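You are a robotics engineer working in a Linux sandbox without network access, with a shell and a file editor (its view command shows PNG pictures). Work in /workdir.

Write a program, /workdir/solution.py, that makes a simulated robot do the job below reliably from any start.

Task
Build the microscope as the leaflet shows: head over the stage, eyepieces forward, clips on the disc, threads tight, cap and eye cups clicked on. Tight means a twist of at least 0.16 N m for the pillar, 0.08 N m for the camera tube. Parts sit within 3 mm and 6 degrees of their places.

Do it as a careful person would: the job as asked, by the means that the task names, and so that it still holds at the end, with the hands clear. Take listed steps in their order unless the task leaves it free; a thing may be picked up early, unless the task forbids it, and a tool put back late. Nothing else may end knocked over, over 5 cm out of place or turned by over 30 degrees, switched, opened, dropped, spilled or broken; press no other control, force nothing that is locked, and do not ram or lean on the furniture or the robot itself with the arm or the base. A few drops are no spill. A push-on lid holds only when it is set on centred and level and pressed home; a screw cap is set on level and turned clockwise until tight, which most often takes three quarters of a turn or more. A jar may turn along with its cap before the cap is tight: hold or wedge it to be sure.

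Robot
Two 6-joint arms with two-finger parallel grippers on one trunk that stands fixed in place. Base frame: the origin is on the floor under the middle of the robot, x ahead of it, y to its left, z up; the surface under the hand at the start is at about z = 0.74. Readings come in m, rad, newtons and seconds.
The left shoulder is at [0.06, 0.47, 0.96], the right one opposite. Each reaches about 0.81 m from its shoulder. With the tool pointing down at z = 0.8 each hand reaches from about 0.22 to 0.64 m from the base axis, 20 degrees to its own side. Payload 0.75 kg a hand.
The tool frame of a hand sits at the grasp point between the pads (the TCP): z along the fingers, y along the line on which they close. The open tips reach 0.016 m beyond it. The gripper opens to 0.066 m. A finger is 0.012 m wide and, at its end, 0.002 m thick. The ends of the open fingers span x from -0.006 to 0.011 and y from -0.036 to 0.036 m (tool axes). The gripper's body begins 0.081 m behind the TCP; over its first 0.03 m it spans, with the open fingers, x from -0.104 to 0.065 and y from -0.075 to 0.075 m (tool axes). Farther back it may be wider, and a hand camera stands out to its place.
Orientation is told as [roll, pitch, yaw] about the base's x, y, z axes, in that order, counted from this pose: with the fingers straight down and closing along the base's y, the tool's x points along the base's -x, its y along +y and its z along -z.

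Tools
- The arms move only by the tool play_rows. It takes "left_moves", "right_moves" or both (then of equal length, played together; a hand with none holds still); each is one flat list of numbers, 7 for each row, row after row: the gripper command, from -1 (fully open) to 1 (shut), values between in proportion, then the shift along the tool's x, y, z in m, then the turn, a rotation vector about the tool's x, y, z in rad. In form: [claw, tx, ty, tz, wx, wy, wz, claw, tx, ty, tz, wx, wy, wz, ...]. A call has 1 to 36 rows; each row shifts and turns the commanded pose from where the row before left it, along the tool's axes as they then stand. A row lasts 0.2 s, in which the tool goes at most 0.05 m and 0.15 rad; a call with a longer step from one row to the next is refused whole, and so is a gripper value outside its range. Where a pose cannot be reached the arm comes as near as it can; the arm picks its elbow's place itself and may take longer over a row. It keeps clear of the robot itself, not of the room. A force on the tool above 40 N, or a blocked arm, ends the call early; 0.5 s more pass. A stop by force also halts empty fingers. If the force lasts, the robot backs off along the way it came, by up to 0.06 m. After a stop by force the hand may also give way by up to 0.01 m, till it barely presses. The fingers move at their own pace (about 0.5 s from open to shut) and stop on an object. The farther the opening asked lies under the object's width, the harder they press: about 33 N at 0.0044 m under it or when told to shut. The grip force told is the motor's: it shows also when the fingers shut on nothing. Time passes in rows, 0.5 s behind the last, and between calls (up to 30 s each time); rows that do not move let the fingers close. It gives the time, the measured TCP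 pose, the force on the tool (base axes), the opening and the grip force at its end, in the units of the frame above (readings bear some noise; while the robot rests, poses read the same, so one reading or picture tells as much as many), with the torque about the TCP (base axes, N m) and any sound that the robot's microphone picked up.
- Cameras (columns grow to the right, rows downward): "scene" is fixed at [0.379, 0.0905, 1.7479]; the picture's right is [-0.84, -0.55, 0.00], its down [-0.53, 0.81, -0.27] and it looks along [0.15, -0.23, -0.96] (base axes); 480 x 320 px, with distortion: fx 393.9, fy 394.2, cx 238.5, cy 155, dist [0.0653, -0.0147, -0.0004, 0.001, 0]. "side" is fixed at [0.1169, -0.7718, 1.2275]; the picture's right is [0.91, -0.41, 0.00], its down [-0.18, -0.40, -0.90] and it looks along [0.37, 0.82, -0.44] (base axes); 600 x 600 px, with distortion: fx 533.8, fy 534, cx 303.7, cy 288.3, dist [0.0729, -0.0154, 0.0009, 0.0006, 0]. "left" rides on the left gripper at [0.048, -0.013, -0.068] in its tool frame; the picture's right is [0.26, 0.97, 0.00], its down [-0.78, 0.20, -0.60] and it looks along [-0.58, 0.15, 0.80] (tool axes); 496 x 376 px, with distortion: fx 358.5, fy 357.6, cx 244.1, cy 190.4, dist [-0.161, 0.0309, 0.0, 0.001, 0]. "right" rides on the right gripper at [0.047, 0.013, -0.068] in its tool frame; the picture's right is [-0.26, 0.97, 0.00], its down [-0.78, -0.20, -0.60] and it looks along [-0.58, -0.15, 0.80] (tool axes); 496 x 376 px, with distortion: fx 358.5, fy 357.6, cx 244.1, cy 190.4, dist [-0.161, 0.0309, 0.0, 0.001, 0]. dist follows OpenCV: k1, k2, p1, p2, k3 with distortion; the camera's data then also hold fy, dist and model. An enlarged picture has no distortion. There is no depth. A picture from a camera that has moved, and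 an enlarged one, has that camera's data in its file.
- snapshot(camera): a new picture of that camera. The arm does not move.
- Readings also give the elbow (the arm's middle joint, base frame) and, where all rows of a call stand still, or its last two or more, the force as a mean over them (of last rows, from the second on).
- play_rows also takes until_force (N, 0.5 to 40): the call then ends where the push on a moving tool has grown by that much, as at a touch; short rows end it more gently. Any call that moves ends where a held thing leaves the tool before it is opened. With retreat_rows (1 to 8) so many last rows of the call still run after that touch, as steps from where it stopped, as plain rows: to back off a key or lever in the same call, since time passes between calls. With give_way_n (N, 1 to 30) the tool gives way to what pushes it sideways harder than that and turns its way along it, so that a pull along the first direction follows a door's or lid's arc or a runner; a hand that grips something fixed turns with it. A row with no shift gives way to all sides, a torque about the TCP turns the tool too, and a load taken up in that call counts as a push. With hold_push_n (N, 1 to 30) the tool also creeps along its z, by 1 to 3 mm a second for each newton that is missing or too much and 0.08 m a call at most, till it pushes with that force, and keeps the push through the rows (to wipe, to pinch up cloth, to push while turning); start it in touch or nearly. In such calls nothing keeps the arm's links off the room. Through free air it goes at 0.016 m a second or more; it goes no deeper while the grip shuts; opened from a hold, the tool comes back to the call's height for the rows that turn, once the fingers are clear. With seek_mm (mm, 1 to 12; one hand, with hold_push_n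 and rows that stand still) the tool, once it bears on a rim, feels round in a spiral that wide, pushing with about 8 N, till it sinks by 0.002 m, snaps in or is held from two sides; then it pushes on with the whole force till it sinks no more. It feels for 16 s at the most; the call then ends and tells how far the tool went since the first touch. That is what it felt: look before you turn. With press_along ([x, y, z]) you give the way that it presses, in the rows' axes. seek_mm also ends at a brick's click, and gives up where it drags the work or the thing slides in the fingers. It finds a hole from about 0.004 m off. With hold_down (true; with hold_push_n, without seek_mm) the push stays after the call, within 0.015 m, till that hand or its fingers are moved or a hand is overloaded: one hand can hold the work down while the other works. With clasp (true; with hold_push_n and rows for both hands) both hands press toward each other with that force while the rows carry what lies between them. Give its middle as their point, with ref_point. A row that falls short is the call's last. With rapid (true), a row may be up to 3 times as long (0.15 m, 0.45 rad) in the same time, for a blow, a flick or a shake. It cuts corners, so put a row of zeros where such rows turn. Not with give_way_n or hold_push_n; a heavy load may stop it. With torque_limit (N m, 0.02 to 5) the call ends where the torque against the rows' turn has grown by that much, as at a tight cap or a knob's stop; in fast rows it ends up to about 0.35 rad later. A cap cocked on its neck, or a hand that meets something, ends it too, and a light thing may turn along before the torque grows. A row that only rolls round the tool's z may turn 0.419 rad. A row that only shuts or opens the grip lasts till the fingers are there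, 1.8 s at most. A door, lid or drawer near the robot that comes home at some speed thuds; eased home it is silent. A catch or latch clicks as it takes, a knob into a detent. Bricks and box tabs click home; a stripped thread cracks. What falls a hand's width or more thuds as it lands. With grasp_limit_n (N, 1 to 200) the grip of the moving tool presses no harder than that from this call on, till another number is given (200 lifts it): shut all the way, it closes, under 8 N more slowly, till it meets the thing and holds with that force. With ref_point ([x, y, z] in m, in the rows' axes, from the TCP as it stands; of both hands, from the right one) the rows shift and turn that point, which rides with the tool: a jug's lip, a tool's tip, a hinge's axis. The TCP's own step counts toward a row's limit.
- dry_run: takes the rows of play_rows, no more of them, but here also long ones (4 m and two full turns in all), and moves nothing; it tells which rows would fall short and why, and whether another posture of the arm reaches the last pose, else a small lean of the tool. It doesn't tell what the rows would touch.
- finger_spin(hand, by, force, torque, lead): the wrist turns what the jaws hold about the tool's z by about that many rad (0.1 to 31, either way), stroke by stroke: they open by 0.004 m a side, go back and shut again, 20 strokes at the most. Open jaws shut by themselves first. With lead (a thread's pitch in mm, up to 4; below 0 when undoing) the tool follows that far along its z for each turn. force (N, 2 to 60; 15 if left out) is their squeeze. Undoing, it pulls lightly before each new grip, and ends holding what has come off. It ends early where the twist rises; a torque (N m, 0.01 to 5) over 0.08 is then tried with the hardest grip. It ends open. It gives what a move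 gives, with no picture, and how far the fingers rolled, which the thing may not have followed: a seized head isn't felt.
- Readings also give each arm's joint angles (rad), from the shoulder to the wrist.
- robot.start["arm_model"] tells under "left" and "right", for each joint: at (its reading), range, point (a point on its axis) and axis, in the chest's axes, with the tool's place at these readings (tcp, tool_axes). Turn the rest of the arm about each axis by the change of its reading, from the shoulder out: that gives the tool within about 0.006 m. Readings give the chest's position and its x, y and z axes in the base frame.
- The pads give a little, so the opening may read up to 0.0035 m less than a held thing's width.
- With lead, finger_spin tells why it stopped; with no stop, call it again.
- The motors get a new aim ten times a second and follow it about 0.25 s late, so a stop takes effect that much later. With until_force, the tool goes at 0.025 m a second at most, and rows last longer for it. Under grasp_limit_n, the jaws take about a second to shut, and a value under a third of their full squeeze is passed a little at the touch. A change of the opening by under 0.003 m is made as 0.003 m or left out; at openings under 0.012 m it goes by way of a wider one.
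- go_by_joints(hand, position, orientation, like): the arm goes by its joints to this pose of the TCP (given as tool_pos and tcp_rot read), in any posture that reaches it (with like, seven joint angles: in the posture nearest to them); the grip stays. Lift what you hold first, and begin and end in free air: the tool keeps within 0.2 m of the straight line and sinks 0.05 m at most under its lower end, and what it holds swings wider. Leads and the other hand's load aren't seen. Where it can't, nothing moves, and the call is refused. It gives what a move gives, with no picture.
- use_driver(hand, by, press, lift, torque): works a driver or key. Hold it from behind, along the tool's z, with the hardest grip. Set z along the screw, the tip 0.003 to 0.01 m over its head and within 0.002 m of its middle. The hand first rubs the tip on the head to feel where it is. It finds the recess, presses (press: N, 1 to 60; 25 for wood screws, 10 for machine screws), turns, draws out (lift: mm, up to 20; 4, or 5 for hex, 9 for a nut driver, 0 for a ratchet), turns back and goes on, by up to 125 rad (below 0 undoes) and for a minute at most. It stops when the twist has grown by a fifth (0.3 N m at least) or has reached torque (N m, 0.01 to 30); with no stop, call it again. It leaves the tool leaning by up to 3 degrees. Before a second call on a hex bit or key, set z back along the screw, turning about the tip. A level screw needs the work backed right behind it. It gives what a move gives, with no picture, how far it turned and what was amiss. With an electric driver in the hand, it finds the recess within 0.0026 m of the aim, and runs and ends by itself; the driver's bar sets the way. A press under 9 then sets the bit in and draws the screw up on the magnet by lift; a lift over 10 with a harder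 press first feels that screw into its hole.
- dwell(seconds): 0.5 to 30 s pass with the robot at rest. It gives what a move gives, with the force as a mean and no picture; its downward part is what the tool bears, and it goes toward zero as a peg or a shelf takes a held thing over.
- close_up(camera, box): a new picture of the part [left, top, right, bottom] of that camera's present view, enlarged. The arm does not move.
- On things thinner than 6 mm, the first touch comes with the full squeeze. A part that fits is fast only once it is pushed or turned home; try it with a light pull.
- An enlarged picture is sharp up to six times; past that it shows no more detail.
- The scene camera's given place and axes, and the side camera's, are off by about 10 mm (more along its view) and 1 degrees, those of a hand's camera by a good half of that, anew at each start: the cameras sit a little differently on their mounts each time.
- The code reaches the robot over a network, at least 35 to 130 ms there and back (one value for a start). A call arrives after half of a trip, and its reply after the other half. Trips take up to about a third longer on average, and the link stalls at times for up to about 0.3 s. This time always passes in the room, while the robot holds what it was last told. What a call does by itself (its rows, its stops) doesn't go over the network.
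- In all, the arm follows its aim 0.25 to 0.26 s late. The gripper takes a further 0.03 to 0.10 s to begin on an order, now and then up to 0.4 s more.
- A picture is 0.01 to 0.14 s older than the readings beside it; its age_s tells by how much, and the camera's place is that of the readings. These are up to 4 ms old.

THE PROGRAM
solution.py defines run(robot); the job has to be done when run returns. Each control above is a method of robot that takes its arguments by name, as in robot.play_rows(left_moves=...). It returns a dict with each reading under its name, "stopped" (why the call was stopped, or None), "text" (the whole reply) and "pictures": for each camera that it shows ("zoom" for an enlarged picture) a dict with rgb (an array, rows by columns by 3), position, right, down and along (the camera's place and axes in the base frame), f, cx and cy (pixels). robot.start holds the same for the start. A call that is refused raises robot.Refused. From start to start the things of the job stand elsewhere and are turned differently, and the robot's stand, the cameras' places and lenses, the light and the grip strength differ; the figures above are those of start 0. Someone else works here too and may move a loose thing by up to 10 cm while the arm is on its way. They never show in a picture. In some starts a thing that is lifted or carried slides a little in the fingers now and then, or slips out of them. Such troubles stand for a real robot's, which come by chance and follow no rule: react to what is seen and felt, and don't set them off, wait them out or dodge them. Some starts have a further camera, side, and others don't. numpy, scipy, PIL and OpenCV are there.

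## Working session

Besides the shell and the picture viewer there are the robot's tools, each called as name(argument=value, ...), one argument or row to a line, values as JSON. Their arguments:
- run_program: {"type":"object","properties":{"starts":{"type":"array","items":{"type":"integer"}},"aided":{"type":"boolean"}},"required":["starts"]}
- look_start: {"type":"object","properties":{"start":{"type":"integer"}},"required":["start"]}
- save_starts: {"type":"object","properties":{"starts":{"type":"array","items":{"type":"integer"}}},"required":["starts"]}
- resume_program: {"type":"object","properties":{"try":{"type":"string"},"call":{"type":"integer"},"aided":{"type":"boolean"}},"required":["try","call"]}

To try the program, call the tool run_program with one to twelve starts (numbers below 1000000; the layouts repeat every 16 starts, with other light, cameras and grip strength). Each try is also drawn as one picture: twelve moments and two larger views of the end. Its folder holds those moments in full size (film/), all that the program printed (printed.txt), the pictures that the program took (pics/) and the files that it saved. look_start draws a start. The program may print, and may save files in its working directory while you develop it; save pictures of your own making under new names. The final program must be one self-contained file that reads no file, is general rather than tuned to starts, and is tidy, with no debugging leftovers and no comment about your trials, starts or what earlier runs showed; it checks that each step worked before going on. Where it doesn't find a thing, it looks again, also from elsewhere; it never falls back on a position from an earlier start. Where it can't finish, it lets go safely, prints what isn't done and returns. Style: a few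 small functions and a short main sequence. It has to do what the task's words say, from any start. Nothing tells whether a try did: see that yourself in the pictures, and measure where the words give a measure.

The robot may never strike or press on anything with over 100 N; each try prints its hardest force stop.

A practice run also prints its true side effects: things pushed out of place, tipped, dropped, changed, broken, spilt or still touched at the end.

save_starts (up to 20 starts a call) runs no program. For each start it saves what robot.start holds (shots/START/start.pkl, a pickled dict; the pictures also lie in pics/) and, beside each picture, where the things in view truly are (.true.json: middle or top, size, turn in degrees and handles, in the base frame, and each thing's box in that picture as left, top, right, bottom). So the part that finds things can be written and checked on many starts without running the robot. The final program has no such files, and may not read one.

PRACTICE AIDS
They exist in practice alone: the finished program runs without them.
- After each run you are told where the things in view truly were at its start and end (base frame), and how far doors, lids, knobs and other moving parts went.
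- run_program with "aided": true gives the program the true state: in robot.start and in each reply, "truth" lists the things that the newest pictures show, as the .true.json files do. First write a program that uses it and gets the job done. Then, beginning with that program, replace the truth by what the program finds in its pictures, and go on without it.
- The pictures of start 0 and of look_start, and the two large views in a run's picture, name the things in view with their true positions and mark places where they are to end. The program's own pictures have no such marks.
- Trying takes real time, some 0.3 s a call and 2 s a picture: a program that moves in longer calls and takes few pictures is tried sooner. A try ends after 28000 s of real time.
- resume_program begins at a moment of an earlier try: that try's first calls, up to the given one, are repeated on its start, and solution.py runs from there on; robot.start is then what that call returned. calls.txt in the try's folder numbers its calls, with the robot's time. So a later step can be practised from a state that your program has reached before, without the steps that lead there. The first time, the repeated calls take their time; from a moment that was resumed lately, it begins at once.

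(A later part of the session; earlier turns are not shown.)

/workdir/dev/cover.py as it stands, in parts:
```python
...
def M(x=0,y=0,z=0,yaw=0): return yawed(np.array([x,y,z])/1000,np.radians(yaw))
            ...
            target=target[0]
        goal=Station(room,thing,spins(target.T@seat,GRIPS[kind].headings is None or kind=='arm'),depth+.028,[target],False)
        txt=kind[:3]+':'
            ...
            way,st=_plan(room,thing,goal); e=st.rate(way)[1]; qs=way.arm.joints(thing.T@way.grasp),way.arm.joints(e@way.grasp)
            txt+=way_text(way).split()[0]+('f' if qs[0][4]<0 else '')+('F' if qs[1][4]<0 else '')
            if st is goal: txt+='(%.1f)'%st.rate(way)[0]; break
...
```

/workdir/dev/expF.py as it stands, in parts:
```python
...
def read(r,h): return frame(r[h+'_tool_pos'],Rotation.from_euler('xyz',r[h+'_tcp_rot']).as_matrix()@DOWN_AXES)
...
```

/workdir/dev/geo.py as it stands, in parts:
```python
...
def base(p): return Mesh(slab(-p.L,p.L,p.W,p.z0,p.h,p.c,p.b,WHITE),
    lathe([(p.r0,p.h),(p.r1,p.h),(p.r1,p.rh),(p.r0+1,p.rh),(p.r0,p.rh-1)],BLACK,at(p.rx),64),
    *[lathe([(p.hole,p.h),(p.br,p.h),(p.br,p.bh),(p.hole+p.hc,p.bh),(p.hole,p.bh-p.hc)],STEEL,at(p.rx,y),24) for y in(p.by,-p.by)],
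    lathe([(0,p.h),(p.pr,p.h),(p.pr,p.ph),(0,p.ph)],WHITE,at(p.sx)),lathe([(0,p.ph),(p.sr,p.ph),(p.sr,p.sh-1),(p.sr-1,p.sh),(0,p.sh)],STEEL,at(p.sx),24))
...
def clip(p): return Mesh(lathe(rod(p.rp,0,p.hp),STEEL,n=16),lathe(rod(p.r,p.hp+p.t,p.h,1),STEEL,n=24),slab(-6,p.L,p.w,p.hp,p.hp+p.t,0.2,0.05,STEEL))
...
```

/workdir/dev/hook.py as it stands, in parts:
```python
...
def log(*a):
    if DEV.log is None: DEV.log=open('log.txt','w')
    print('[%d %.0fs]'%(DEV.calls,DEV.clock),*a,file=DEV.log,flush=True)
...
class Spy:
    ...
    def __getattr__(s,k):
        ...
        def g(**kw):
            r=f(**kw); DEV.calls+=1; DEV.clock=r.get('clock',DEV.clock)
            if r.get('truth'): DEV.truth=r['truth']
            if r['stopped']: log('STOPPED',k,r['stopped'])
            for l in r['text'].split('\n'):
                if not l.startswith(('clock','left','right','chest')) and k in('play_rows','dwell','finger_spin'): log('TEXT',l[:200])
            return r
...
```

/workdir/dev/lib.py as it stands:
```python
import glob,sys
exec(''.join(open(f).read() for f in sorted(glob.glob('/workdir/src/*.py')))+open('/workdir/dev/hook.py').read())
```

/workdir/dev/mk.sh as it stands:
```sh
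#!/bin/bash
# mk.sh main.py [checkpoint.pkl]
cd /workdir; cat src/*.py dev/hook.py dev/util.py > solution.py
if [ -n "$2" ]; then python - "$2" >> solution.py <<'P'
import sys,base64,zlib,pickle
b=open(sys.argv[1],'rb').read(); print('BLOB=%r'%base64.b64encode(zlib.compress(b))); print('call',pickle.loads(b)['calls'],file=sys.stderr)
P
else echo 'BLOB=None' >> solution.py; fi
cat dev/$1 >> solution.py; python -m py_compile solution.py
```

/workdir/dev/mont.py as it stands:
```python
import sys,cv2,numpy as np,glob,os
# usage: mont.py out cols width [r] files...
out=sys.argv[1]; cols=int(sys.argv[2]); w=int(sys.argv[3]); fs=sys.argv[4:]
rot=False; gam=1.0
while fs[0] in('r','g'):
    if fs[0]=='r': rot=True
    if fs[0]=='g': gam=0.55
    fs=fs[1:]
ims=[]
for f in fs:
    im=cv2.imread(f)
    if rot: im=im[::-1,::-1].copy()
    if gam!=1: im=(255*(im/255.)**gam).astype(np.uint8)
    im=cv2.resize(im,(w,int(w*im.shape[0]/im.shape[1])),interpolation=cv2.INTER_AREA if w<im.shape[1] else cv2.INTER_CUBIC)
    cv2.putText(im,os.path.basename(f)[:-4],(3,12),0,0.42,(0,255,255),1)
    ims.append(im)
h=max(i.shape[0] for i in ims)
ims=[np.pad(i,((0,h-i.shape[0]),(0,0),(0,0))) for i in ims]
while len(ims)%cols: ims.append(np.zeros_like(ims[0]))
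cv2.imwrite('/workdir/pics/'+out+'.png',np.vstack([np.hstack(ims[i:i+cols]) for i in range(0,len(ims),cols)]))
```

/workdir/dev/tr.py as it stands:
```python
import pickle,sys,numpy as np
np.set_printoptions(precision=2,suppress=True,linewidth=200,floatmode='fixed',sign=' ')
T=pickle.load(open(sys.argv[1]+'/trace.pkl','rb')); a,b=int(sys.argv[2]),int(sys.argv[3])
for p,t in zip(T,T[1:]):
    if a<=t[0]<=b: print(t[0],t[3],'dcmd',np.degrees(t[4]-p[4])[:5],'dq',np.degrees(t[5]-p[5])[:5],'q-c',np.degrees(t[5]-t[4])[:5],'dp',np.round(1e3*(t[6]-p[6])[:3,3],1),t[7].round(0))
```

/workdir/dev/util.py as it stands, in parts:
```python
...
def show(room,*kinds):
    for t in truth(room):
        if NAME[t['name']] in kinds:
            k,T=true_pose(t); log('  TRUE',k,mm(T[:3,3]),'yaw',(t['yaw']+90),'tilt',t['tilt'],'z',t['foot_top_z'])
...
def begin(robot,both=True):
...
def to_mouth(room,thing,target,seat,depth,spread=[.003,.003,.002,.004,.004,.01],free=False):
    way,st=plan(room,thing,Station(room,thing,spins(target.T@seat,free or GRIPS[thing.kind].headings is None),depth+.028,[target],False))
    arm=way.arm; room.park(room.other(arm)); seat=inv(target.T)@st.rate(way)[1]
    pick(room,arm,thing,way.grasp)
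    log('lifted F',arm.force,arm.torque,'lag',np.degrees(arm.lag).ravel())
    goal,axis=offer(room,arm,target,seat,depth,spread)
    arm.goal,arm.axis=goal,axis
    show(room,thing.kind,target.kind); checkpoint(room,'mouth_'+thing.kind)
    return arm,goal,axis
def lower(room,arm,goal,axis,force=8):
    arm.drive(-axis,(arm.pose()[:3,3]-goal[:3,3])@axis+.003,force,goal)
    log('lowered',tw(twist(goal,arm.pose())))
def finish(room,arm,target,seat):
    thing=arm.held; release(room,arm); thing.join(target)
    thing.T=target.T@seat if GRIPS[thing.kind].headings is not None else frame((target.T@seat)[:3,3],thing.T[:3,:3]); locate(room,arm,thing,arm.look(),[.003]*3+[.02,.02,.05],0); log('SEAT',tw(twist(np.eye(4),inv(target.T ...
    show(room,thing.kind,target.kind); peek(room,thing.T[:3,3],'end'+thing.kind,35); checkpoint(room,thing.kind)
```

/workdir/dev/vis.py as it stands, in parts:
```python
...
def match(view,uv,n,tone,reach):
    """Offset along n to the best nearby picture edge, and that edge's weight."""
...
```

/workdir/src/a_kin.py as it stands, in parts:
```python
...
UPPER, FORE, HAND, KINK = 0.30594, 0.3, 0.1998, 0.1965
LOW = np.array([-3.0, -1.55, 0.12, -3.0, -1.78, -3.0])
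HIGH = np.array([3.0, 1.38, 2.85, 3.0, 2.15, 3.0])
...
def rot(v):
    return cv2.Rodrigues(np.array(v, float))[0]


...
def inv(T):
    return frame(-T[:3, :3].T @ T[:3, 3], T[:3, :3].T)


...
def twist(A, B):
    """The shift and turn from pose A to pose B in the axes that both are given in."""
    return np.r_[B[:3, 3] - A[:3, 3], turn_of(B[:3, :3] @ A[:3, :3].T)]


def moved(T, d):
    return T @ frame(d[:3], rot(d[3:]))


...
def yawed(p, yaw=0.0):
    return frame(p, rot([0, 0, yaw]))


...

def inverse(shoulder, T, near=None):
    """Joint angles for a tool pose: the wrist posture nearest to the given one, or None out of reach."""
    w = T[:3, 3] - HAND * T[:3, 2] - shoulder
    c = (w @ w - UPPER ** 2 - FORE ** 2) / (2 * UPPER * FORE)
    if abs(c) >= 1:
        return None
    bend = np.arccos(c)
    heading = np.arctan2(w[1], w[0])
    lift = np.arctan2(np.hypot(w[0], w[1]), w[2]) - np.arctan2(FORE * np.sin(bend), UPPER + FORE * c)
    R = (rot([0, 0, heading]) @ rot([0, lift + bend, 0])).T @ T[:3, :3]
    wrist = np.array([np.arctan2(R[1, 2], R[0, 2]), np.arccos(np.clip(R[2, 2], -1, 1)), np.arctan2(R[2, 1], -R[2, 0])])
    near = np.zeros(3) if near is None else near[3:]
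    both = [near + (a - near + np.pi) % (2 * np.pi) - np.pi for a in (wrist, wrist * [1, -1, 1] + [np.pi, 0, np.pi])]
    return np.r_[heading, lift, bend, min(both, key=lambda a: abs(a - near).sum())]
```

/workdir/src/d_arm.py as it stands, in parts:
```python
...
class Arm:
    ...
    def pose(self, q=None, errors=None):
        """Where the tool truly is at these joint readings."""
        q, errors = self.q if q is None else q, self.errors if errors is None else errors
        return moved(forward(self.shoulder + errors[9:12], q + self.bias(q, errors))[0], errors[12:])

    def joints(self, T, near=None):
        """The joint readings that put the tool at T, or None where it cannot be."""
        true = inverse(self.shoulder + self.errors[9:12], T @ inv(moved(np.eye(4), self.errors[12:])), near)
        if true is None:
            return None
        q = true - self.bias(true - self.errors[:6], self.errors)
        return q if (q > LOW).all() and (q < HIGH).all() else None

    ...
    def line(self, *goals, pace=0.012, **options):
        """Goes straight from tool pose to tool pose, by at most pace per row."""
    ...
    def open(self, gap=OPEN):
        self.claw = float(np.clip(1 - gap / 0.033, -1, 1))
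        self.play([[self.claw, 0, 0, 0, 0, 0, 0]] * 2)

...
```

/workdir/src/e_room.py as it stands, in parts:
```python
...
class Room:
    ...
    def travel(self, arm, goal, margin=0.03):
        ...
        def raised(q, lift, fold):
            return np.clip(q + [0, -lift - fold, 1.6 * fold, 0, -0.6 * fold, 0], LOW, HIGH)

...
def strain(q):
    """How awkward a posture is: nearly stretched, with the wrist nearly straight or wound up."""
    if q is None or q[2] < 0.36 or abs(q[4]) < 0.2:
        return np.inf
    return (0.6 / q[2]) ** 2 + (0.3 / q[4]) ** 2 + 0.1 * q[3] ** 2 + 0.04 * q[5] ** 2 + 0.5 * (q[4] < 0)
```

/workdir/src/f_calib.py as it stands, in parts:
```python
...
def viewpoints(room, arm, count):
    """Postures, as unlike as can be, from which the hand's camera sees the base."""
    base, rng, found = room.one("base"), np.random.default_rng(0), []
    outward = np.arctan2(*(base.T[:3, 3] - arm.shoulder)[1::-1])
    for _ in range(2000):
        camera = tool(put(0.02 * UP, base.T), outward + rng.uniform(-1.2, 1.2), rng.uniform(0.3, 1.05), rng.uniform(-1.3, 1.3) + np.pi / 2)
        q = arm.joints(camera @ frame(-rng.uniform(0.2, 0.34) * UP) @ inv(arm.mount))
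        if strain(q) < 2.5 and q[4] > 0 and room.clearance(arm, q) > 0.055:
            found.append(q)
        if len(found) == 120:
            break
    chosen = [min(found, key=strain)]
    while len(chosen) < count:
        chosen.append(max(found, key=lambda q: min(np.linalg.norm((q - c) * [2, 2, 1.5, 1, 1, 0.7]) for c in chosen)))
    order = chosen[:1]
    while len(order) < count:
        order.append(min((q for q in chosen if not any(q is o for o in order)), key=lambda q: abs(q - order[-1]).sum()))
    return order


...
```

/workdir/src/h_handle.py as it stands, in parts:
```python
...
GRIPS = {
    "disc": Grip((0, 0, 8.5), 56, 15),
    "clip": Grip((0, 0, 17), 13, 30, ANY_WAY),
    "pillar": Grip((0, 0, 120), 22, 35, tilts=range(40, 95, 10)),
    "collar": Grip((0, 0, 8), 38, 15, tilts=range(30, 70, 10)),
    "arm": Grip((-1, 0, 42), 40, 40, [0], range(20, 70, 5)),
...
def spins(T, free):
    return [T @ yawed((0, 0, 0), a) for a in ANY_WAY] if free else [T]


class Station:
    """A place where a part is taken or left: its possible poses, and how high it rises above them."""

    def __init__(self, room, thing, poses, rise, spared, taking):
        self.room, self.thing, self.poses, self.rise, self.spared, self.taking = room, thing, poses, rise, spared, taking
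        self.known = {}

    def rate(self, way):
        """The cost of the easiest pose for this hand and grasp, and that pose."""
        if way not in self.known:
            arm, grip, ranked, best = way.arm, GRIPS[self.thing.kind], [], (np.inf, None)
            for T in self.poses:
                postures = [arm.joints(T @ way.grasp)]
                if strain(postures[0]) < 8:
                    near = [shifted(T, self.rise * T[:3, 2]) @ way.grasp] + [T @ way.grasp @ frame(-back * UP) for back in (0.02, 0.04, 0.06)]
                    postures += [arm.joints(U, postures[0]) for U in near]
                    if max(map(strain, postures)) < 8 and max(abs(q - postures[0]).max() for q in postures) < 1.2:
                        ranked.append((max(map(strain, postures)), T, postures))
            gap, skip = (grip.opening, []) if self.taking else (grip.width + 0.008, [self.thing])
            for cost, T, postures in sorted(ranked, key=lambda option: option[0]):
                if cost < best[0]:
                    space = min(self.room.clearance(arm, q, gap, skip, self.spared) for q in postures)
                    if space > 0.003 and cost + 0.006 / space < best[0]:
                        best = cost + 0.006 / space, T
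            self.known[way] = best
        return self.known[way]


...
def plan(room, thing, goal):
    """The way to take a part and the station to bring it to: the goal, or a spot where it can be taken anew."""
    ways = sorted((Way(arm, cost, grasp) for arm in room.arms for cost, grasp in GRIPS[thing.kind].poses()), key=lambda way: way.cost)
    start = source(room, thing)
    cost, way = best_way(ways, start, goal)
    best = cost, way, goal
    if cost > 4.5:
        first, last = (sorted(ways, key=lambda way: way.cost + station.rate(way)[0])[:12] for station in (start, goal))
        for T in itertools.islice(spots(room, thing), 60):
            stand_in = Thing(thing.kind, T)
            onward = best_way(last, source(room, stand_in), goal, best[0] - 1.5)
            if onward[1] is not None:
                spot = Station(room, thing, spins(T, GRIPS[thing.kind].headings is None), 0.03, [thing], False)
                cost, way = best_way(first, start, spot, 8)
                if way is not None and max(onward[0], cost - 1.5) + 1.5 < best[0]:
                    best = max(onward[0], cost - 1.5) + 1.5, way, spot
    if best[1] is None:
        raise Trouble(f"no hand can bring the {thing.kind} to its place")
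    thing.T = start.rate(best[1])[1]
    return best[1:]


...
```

```bash
cd /workdir; python dev/tr.py runs/028_start4 345 370; python dev/mont.py a 3 496 runs/028_start4/v000.jpg runs/028_start4/v001.jpg runs/028_start4/p0363*; python - <<'E'
import pickle,numpy as np
for t in pickle.load(open('/workdir/runs/028_start4/trace.pkl','rb'))[-6:]: print(t[0],np.degrees(t[5]).round(),np.degrees(t[4]).round())
E
```

```text
345 11 dcmd [  7.88  -8.72  10.63 -17.20 -27.66] dq [  7.75  -5.96  10.59 -13.00 -27.30] q-c [-0.51  3.48  0.64  5.36  0.38] dp [-3.70  2.00  0.30] [-2.00 -4.00 -4.00]
348 1 dcmd [ 0.00  2.88  0.07  6.33  0.13] dq [-0.06  0.06  0.23  3.72 -0.06] q-c [-0.57  0.66  0.80  2.75  0.19] dp [-0.40  0.40 -0.70] [-8.00 -7.00  2.00]
349 1 dcmd [-0.00  0.06  0.03  0.41 -0.06] dq [ 0.00  0.00  0.00  0.40  0.00] q-c [-0.57  0.60  0.77  2.74  0.24] dp [-0.00  0.20  0.20] [-8.00 -7.00  4.00]
350 1 dcmd [ 0.00  0.17  0.04 -0.12  0.06] dq [-0.11  0.00  0.06  2.98  0.00] q-c [-0.68  0.43  0.79  5.84  0.19] dp [ 0.60  0.10  0.90] [ -9.00 -12.00   3.00]
351 1 dcmd [-0.00  0.14  0.02 -0.59  0.13] dq [ 0.09  0.02 -0.01 -1.03 -0.11] q-c [-0.59  0.32  0.76  5.40 -0.05] dp [-0.30  0.20 -0.60] [-8.00 -8.00  8.00]
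352 1 dcmd [ 0.00  0.32  0.09  0.33  0.01] dq [ 0.02 -0.02  0.01  0.06 -0.01] q-c [-0.57 -0.03  0.67  5.13 -0.07] dp [-0.10  0.20  0.30] [-9.00 -9.00  9.00]
353 1 dcmd [ 0.00  0.30  0.07 -0.18  0.10] dq [ 0.00  0.00 -0.06 -1.72 -0.11] q-c [-0.57 -0.33  0.54  3.58 -0.28] dp [ 0.60 -0.70 -0.20] [-9.00 -9.00 10.00]
354 1 dcmd [ 0.00  0.40  0.11  0.09  0.07] dq [ 0.00  0.11  0.00  0.23  0.11] q-c [-0.57 -0.61  0.43  3.72 -0.24] dp [-0.40  0.20 -1.40] [-10.00  -9.00  14.00]
355 1 dcmd [ 0.00  0.03  0.03  0.86 -0.14] dq [-0.01 -0.01 -0.11 -0.34  0.05] q-c [-0.57 -0.66  0.30  2.52 -0.05] dp [ 0.30  0.20  0.80] [-10.00 -10.00  13.00]
356 1 dcmd [ 0.00  0.37  0.08 -0.51  0.17] dq [ 0.04  0.04 -0.13 -1.28 -0.10] q-c [-0.53 -0.99  0.08  1.74 -0.32] dp [ 0.50  0.00  0.10] [-8.00 -8.00 16.00]
357 1 dcmd [-0.02 -1.73 -0.56  1.79 -0.43] dq [-0.06  0.08  0.03  2.11 -0.02] q-c [-0.56  0.82  0.66  2.06  0.10] dp [ 0.20  0.30 -0.10] [-8.00 -9.00  7.00]
358 2 dcmd [ 0.00  0.00  0.00  0.00  0.00] dq [ 0.39 -0.00  0.02 -0.15 -0.22] q-c [-0.17  0.82  0.68  1.91 -0.12] dp [-2.30  3.00  0.10] [ 0.00 -1.00 -0.00]
359 8 dcmd [ -1.07 -11.15  11.15  10.20   0.17] dq [-0.77 -8.93 10.45 11.87 -0.23] q-c [ 0.12  3.04 -0.01  3.58 -0.51] dp [-27.70 -28.10  25.00] [ 3.00  2.00 -2.00]
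364 2 dcmd [ 0.00  0.00  0.00  0.00  0.00] dq [-0.11 -0.06  0.11  1.38  0.11] q-c [ 0.01  2.99  0.10  4.96 -0.40] dp [ 0.20 -0.60  0.30] [ 3.00  2.00 -2.00]
365 19 dcmd [-15.54  -0.45  30.95   1.64  32.71] dq [  0.11 -17.02  15.30  11.17  -5.61] q-c [ 15.66 -13.58 -15.55  14.49 -38.73] dp [-42.50 -51.80  64.00] [ 3.00  2.00 -2.00]
356 [ 38.  47.  72.  50.   7. 122.] [ 39.  48.  72.  49.   7. 124.]
357 [ 38.  47.  72.  53.   7. 120.] [ 39.  46.  72.  50.   7. 122.]
358 [ 39.  47.  72.  52.   7. 120.] [ 39.  46.  72.  50.   7. 122.]
359 [ 38.  38.  83.  64.   7. 108.] [ 38.  35.  83.  61.   7. 111.]
364 [ 38.  38.  83.  66.   7. 106.] [ 38.  35.  83.  61.   7. 111.]
365 [38. 21. 98. 77.  1. 95.] [ 22.  35. 114.  62.  40.  50.]
```

View /workdir/pics/a.png

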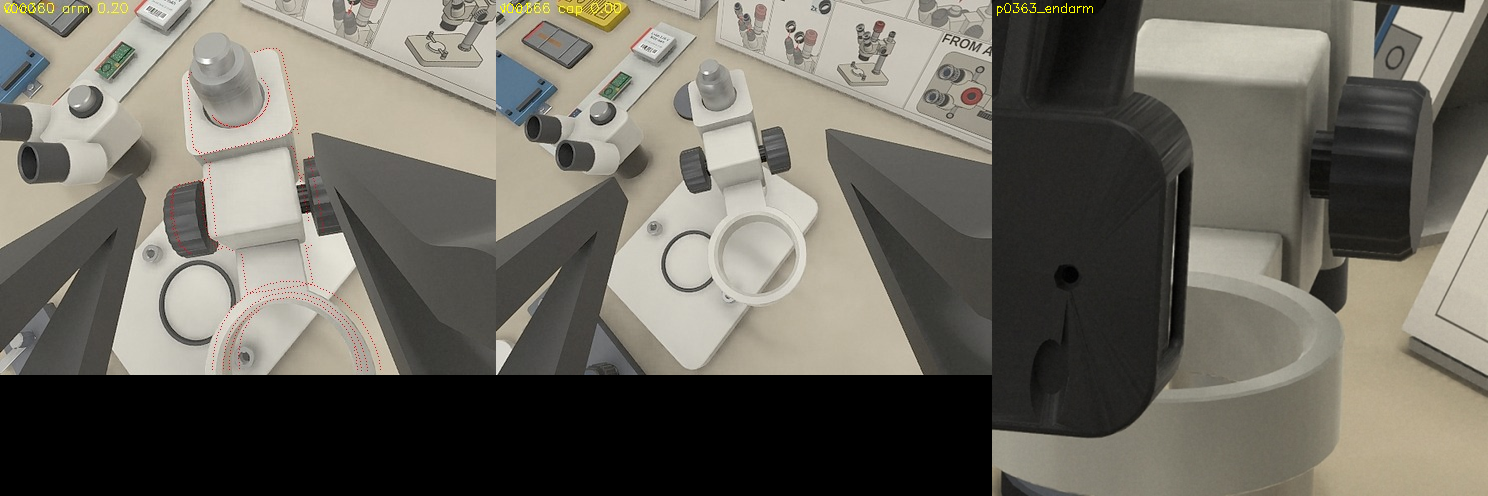

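```bash
cd /workdir; python - <<'E'
s=open('src/a_kin.py').read()
a=s.index("def inverse(")
s=s[:a]+'''def inverse(shoulder, T, near=None):
    """Joint angles for a tool pose, with the wrist bent one way and wound as in the given posture; None out of reach."""
    w = T[:3, 3] - HAND * T[:3, 2] - shoulder
    c = (w @ w - UPPER ** 2 - FORE ** 2) / (2 * UPPER * FORE)
    if abs(c) >= 1:
        return None
    bend = np.arccos(c)
    heading = np.arctan2(w[1], w[0])
    lift = np.arctan2(np.hypot(w[0], w[1]), w[2]) - np.arctan2(FORE * np.sin(bend), UPPER + FORE * c)
    R = (rot([0, 0, heading]) @ rot([0, lift + bend, 0])).T @ T[:3, :3]
    wrist = np.array([np.arctan2(R[1, 2], R[0, 2]), np.arccos(np.clip(R[2, 2], -1, 1)), np.arctan2(R[2, 1], -R[2, 0])])
    if near is not None:
        wrist = near[3:] + (wrist - near[3:] + np.pi) % (2 * np.pi) - np.pi
    return np.r_[heading, lift, bend, wrist]
'''
s=s.replace("LOW = np.array([-3.0, -1.55, 0.12, -3.0, -1.78, -3.0])","LOW = np.array([-3.0, -1.55, 0.12, -3.0, 0.12, -3.0])")
open('src/a_kin.py','w').write(s)
s=open('src/e_room.py').read()
s=s.replace("abs(q[4]) < 0.2:","q[4] < 0.24:").replace(" + 0.5 * (q[4] < 0)","")
s=s.replace("return np.clip(q + [0, -lift - fold, 1.6 * fold, 0, -0.6 * fold, 0], LOW, HIGH)","return np.clip(q + [0, -lift - fold, 1.6 * fold, 0, -0.6 * fold * np.cos(q[3]), 0], LOW + 0.2 * np.eye(6)[4], HIGH)")
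open('src/e_room.py','w').write(s)
s=open('src/f_calib.py').read()
s=s.replace(" and q[4] > 0 and "," and ")
open('src/f_calib.py','w').write(s)
s=open('src/h_handle.py').read()
s=s.replace('''    """A place where a part is taken or left: its possible poses, and how high it rises above them."""

    def __init__(self, room, thing, poses, rise, spared, taking):
        self.room, self.thing, self.poses, self.rise, self.spared, self.taking = room, thing, poses, rise, spared, taking
''','''    """A place where a part is taken or left: its possible poses, how high it rises above them, and a pose it swings on to."""

    def __init__(self, room, thing, poses, rise, spared, taking=False, swing=None):
        self.room, self.thing, self.poses, self.rise, self.spared = room, thing, poses, rise, spared
        self.taking, self.swing = taking, swing
''')
s=s.replace('''                    postures += [arm.joints(U, postures[0]) for U in near]
''','''                    if self.swing is not None:
                        near += [moved(T, twist(np.eye(4), inv(T) @ self.swing) * share) @ way.grasp for share in (0.33, 0.67, 1)]
                    postures += [arm.joints(U, postures[0]) for U in near]
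''')
s=s.replace("0.03, [thing], False)","0.03, [thing])")
open('src/h_handle.py','w').write(s)
s=open('dev/cover.py').read()
s=s.replace("goal=Station(room,thing,spins(target.T@seat,GRIPS[kind].headings is None or kind=='arm'),depth+.028,[target],False)","""goal=Station(room,thing,spins(target.T@seat,GRIPS[kind].headings is None),depth+.028,[target])
        if kind=='arm': goal=Station(room,thing,[target.T@seat@M(yaw=a) for a in range(-40,41,8)],depth+.028,[target],swing=target.T@seat)""")
s=s.replace("('f' if qs[0][4]<0 else '')+('F' if qs[1][4]<0 else '')","('f' if abs(qs[0][3])>1.8 else '')+('F' if abs(qs[1][3])>1.8 else '')")
open('dev/cover.py','w').write(s)
s=open('dev/hook.py').read()
s=s.replace("if not l.startswith(('clock','left','right','chest')) and","if not re.match(r'(clock|(left|right)_[a-z_ ]+|chest [a-z]+):',l) and").replace("import pickle,","import re,pickle,")
open('dev/hook.py','w').write(s)
E
export OMP_NUM_THREADS=1 OPENBLAS_NUM_THREADS=1; (python dev/cover.py 0 1 2 3 4 5 6 7 > /tmp/c1 2>&1 & python dev/cover.py 8 9 10 11 12 13 14 15 > /tmp/c2 2>&1; wait); cat /tmp/c1 /tmp/c2
```

```text
0 dis:R30^(1.1) cli:L30^(1.4) cli:R20^(0.9) pil:L70^(2.6) col:R40^(2.4) arm:R45^(2.9) cap:R40^(1.9) hea:L30^>R30^(1.3) tub:R40^(1.1) cam:R50^(1.0) eye:R20^(0.9) eye:R0(0.7) cup:R30^(0.9) cup:R20^(0.8) 23s
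1 dis:R20^(1.0) cli:L40^(1.5) cli:R10(0.9) pil:L80^f(2.3) col:R40^(1.9) arm:R50^(1.3) cap:R40^(1.3) hea:L30^>R30^(1.0) tub:R40^(1.0) cam:R50^(0.9) eye:R10(0.7) eye:R0(0.6) cup:R30^(0.8) cup:R20^(0.7) 26s
2 dis:L30^(1.3) cli:L10(1.0) cli:L30^(1.7) pil:L60^(1.1) col:L40^(3.9) arm:R30^>L55(1.8) cap:L50(1.2) hea:L30(1.4) tub:L40^(1.2) cam:R50^(2.6) eye:L0(0.7) eye:L10(0.8) cup:L40^(0.7) cup:R40^(0.9) 29s
3 dis:R30^(1.0) cli:L30^(1.4) cli:R0(0.8) pil:L70^(1.7) col:R40^(1.8) arm:R45^(1.4) cap:R40^(1.2) hea:L40(1.8) tub:R40^(1.0) cam:R50^(0.9) eye:R20^(0.9) eye:R0(0.7) cup:R30^(0.8) cup:R20^(0.7) 23s
4 dis:R20^(1.0) cli:L30^(1.2) cli:R10(0.8) pil:L70^(1.4) col:R30(2.4) arm:R55^f(1.2) cap:R40^(1.3) hea:L40(1.3) tub:R40^(1.0) cam:R50^(0.9) eye:R20^(0.8) eye:R0(0.6) cup:R30^(0.8) cup:R20^(0.7) 23s
5 dis:R30^(1.1) cli:R30(1.1) cli:R10(0.9) pil:L60^>R60^(1.0) col:R40^(2.5) arm:R50^(1.5) cap:R40^(1.9) hea:R40(0.7) tub:R40^(1.1) cam:R50^(1.0) eye:R20^(0.8) eye:R0(0.6) cup:R30^(0.8) cup:R0(0.6) 27s
6 dis:R30^(1.2) cli:L30^(1.2) cli:R20^(1.1) pil:L70^(1.6) col:R40^(3.5) arm:R55^f(1.9) cap:R40^(3.4) hea:L40(1.6) tub:R40^(1.2) cam:R50^(1.0) eye:R20^(1.0) eye:R0(0.8) cup:R30^(0.9) cup:R20^(0.8) 19s
7 dis:R30^(0.9) cli:L30^(1.3) cli:R0(0.7) pil:L70^(1.7) col:R30^(2.1) arm:R40^(1.2) cap:R30^(1.4) hea:L40(2.1) tub:R30^(0.9) cam:R40^(0.8) eye:R10^(0.7) eye:R10^(0.6) cup:R30^(0.7) cup:R0(0.5) 25s
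8 dis:R30^(1.1) cli:L40^(1.3) cli:R20^(1.2) pil:L70^(1.9) col:R30^>R50(1.5) arm:R50f>R50^(1.8) cap:R50(1.2) hea:L20^>R30^(1.6) tub:R40^(1.1) cam:R50^(1.0) eye:R20^(0.8) eye:R0(0.6) cup:R20^(0.8) cup:R20^(0.7) 46s
9 dis:R30^(1.2) cli:L30^(1.3) cli:R20^(1.1) pil:L60>R60^(1.1) col:R50(1.5) arm:R25^>R55^(1.6) cap:R50(1.2) hea:L30^>R30^(1.7) tub:R40^(1.2) cam:R50^(1.0) eye:R10(0.7) eye:R0(0.7) cup:R30^(0.8) cup:R0(0.7) 83s
10 dis:R30^(1.1) cli:L40^(1.3) cli:R20^(1.2) pil:L70^(2.2) col:R50(1.6) arm:R50(1.6) cap:R50(1.4) hea:L30^>R30^(1.9) tub:R40^(1.1) cam:R50^(1.0) eye:R0(0.7) eye:R10^(0.7) cup:R20^(0.8) cup:R10^(0.7) 49s
11 dis:R30^(1.1) cli:L30^(1.5) cli:R30^(1.0) pil:L60^(1.8) col:R40(3.2) arm:R45^(2.8) cap:R10^>R50(1.2) hea:L20^>R30^(1.5) tub:R40^(1.1) cam:R50^(1.0) eye:R0(0.6) eye:R10^(0.6) cup:R20^(0.7) cup:R10^(0.6) 59s
12 dis:R30^(0.9) cli:R20(0.9) cli:R0(0.7) pil:L60^(2.5) col:R30^(2.2) arm:R40^(1.3) cap:R30^(1.4) hea:R30(0.6) tub:R30^(0.9) cam:R40^(0.8) eye:R0(0.6) eye:R10^(0.6) cup:R20^(0.7) cup:R10^(0.6) 23s
13 dis:R20^(1.0) cli:L30^(1.5) cli:R10(0.9) pil:L70^(1.8) col:R30^>R40^(2.0) arm:R50^f(1.3) cap:R40^(1.4) hea:L20^>R30^(1.0) tub:R40^(1.0) cam:R50^(0.9) eye:R10(0.7) eye:R0(0.6) cup:R30^(0.8) cup:R0(0.6) 43s
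14 dis:R30^(1.0) cli:L30^(1.3) cli:R10^(0.9) pil:L70^(1.6) col:R30(2.5) arm:R45^(1.4) cap:R40^(1.3) hea:L30^>R30^(1.0) tub:R40^(1.0) cam:R50^(0.9) eye:R0(0.6) eye:R0(0.6) cup:R20^(0.7) cup:R10^(0.6) 25s
15 dis:R20^(1.0) cli:L30^(1.5) cli:R10(0.9) pil:NONE col:R40^(2.0) arm:R45^(1.4) cap:R40^(1.3) hea:L30^>R30^(1.0) tub:R40^(1.0) cam:R50^(0.9) eye:R0(0.7) eye:R0(0.6) cup:R20^(0.8) cup:R0(0.6) 60s
```

```bash
cd /workdir; python - <<'E'
s=open('dev/util.py').read()
s=s.replace("way,st=plan(room,thing,Station(room,thing,spins(target.T@seat,free or GRIPS[thing.kind].headings is None),depth+.028,[target],False))","""goal=Station(room,thing,spins(target.T@seat,GRIPS[thing.kind].headings is None),depth+.028,[target])
    if free: goal=Station(room,thing,[target.T@seat@M(yaw=a) for a in range(-40,41,8)],depth+.028,[target],swing=target.T@seat)
    way,st=plan(room,thing,goal)""")
open('dev/util.py','w').write(s)
E
cat > dev/m6.py <<'E'
def main(robot):
    room=begin(robot); o=room.one; base=o('base'); P=o('pillar'); seat=inv(P.T)@base.T@M(71.8,0,126)
    arm,goal,axis=to_mouth(room,o('arm'),P,seat,.072,free=True)
    lower(room,arm,arm.goal,axis,10); show(room,'arm','base')
    T=arm.pose()@arm.hold; a=twist(T,base.T)[5]; log('swing',np.degrees(a))
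    arm.line(*[T@yawed((0,0,0),b)@inv(arm.hold) for b in np.linspace(0,a,8)[1:]])
    show(room,'arm','base','pillar'); log(arm.force,arm.torque)
    finish(room,arm,P,seat)
    arm,goal,axis=to_mouth(room,o('cap'),P,M(0,0,171),.007)
    lower(room,arm,goal,axis,28); show(room,'cap'); finish(room,arm,P,M(0,0,171))
    arm,goal,axis=to_mouth(room,o('head'),o('arm'),M(-100,0,-28),.046,[.003,.003,.002,.02,.02,.03])
    lower(room,arm,goal,axis,12); show(room,'head','arm'); finish(room,arm,o('arm'),M(-100,0,-28))
E
bash dev/mk.sh m6.py runs/024_start4/cp_collar.pkl
```

```text
call 267
```

resume_program(
  try="024_start4",
  call=267,
  aided=true,
)

```text
start 4: the program crashed; ended at 569 s after 159 calls; force stops 0; side effects: scope head is still touched; picture: runs/029_start4/film.png
truly, at the start (base frame, m): microscope base middle [0.507, -0.052, 0.759], turned -94.0 degrees; stage disc middle [0.266, 0.066, 0.744], turned -88.0 degrees; stage clip middle [0.339, 0.054, 0.759], turned 174.0 degrees; stage clip middle [0.335, 0.008, 0.759], turned 174.0 degrees; stop collar middle [0.266, -0.06, 0.747], turned -91.0 degrees; focus arm middle [0.532, -0.208, 0.766], turned -76.0 degrees; microscope head middle [0.523, 0.112, 0.8], turned -93.0 degrees; eyepiece middle [0.345, -0.051, 0.765], turned -96.0 degrees; eyepiece middle [0.339, -0.111, 0.765], turned -96.0 degrees; microscope camera middle [0.656, -0.223, 0.767], turned -93.0 degrees; pillar middle [0.661, 0.095, 0.837], turned -53.0 degrees; pillar cap middle [0.359, -0.184, 0.748], turned -83.0 degrees; eye cup middle [0.239, -0.165, 0.748], turned -67.0 degrees; eye cup middle [0.253, -0.246, 0.748], turned -98.0 degrees; camera tube middle [0.367, -0.259, 0.762], turned -97.0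 degrees; eyepiece rest middle [0.347, -0.031, 0.748], turned -96.0 degrees
truly, at the end (base frame, m): microscope base middle [0.508, -0.052, 0.759], turned -94.0 degrees; stage disc middle [0.266, 0.066, 0.744], turned -88.0 degrees; stage clip middle [0.339, 0.054, 0.759], turned 174.0 degrees; stage clip middle [0.335, 0.008, 0.759], turned 174.0 degrees; stop collar middle [0.58, -0.057, 0.859], turned 100.0 degrees; focus arm middle [0.524, -0.052, 0.891], turned -95.0 degrees; microscope head middle [0.51, 0.12, 0.801], turned -94.0 degrees; eyepiece middle [0.345, -0.051, 0.765], turned -96.0 degrees; eyepiece middle [0.339, -0.111, 0.765], turned -96.0 degrees; microscope camera middle [0.656, -0.223, 0.767], turned -93.0 degrees; pillar middle [0.58, -0.057, 0.856], turned -27.0 degrees; pillar cap middle [0.58, -0.057, 0.946], turned 128.0 degrees; eye cup middle [0.239, -0.165, 0.748], turned -67.0 degrees; eye cup middle [0.253, -0.246, 0.748], turned -98.0 degrees; camera tube middle [0.374, -0.263, 0.755], turned -72.0 degrees; logic board middle [0.53, 0.22, 0.753], turned -90.0 degrees
Traceback (most recent call last):
  File "solution.py", line 1099, in run
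    try: main(robot)
         ~~~~^^^^^^^
  File "solution.py", line 1200, in main
    arm,goal,axis=to_mouth(room,o('head'),o('arm'),M(-100,0,-28),.046,[.003,.003,.002,.02,.02,.03])
                  ~~~~~~~~^^^^^^^^^^^^^^^^^^^^^^^^^^^^^^^^^^^^^^^^^^^^^^^^^^^^^^^^^^^^^^^^^^^^^^^^^
  File "solution.py", line 1178, in to_mouth
    goal,axis=offer(room,arm,target,seat,depth,spread)
              ~~~~~^^^^^^^^^^^^^^^^^^^^^^^^^^^^^^^^^^^
  File "solution.py", line 990, in offer
    room.travel(arm, best_sight(room, arm, goal(depth + 0.012), target, put(depth * UP, target.T @ seat)), 0.02)
    ~~~~~~~~~~~^^^^^^^^^^^^^^^^^^^^^^^^^^^^^^^^^^^^^^^^^^^^^^^^^^^^^^^^^^^^^^^^^^^^^^^^^^^^^^^^^^^^^^^^^^^^^^^^^
  File "solution.py", line 692, in travel
    return arm.sweep(*stops)
           ~~~~~~~~~^^^^^^^^
  File "solution.py", line 483, in sweep
    raise Trouble(f"the {self.name} arm was stopped on its way")
<run_path>.Trouble: the left arm was stopped on its way
```

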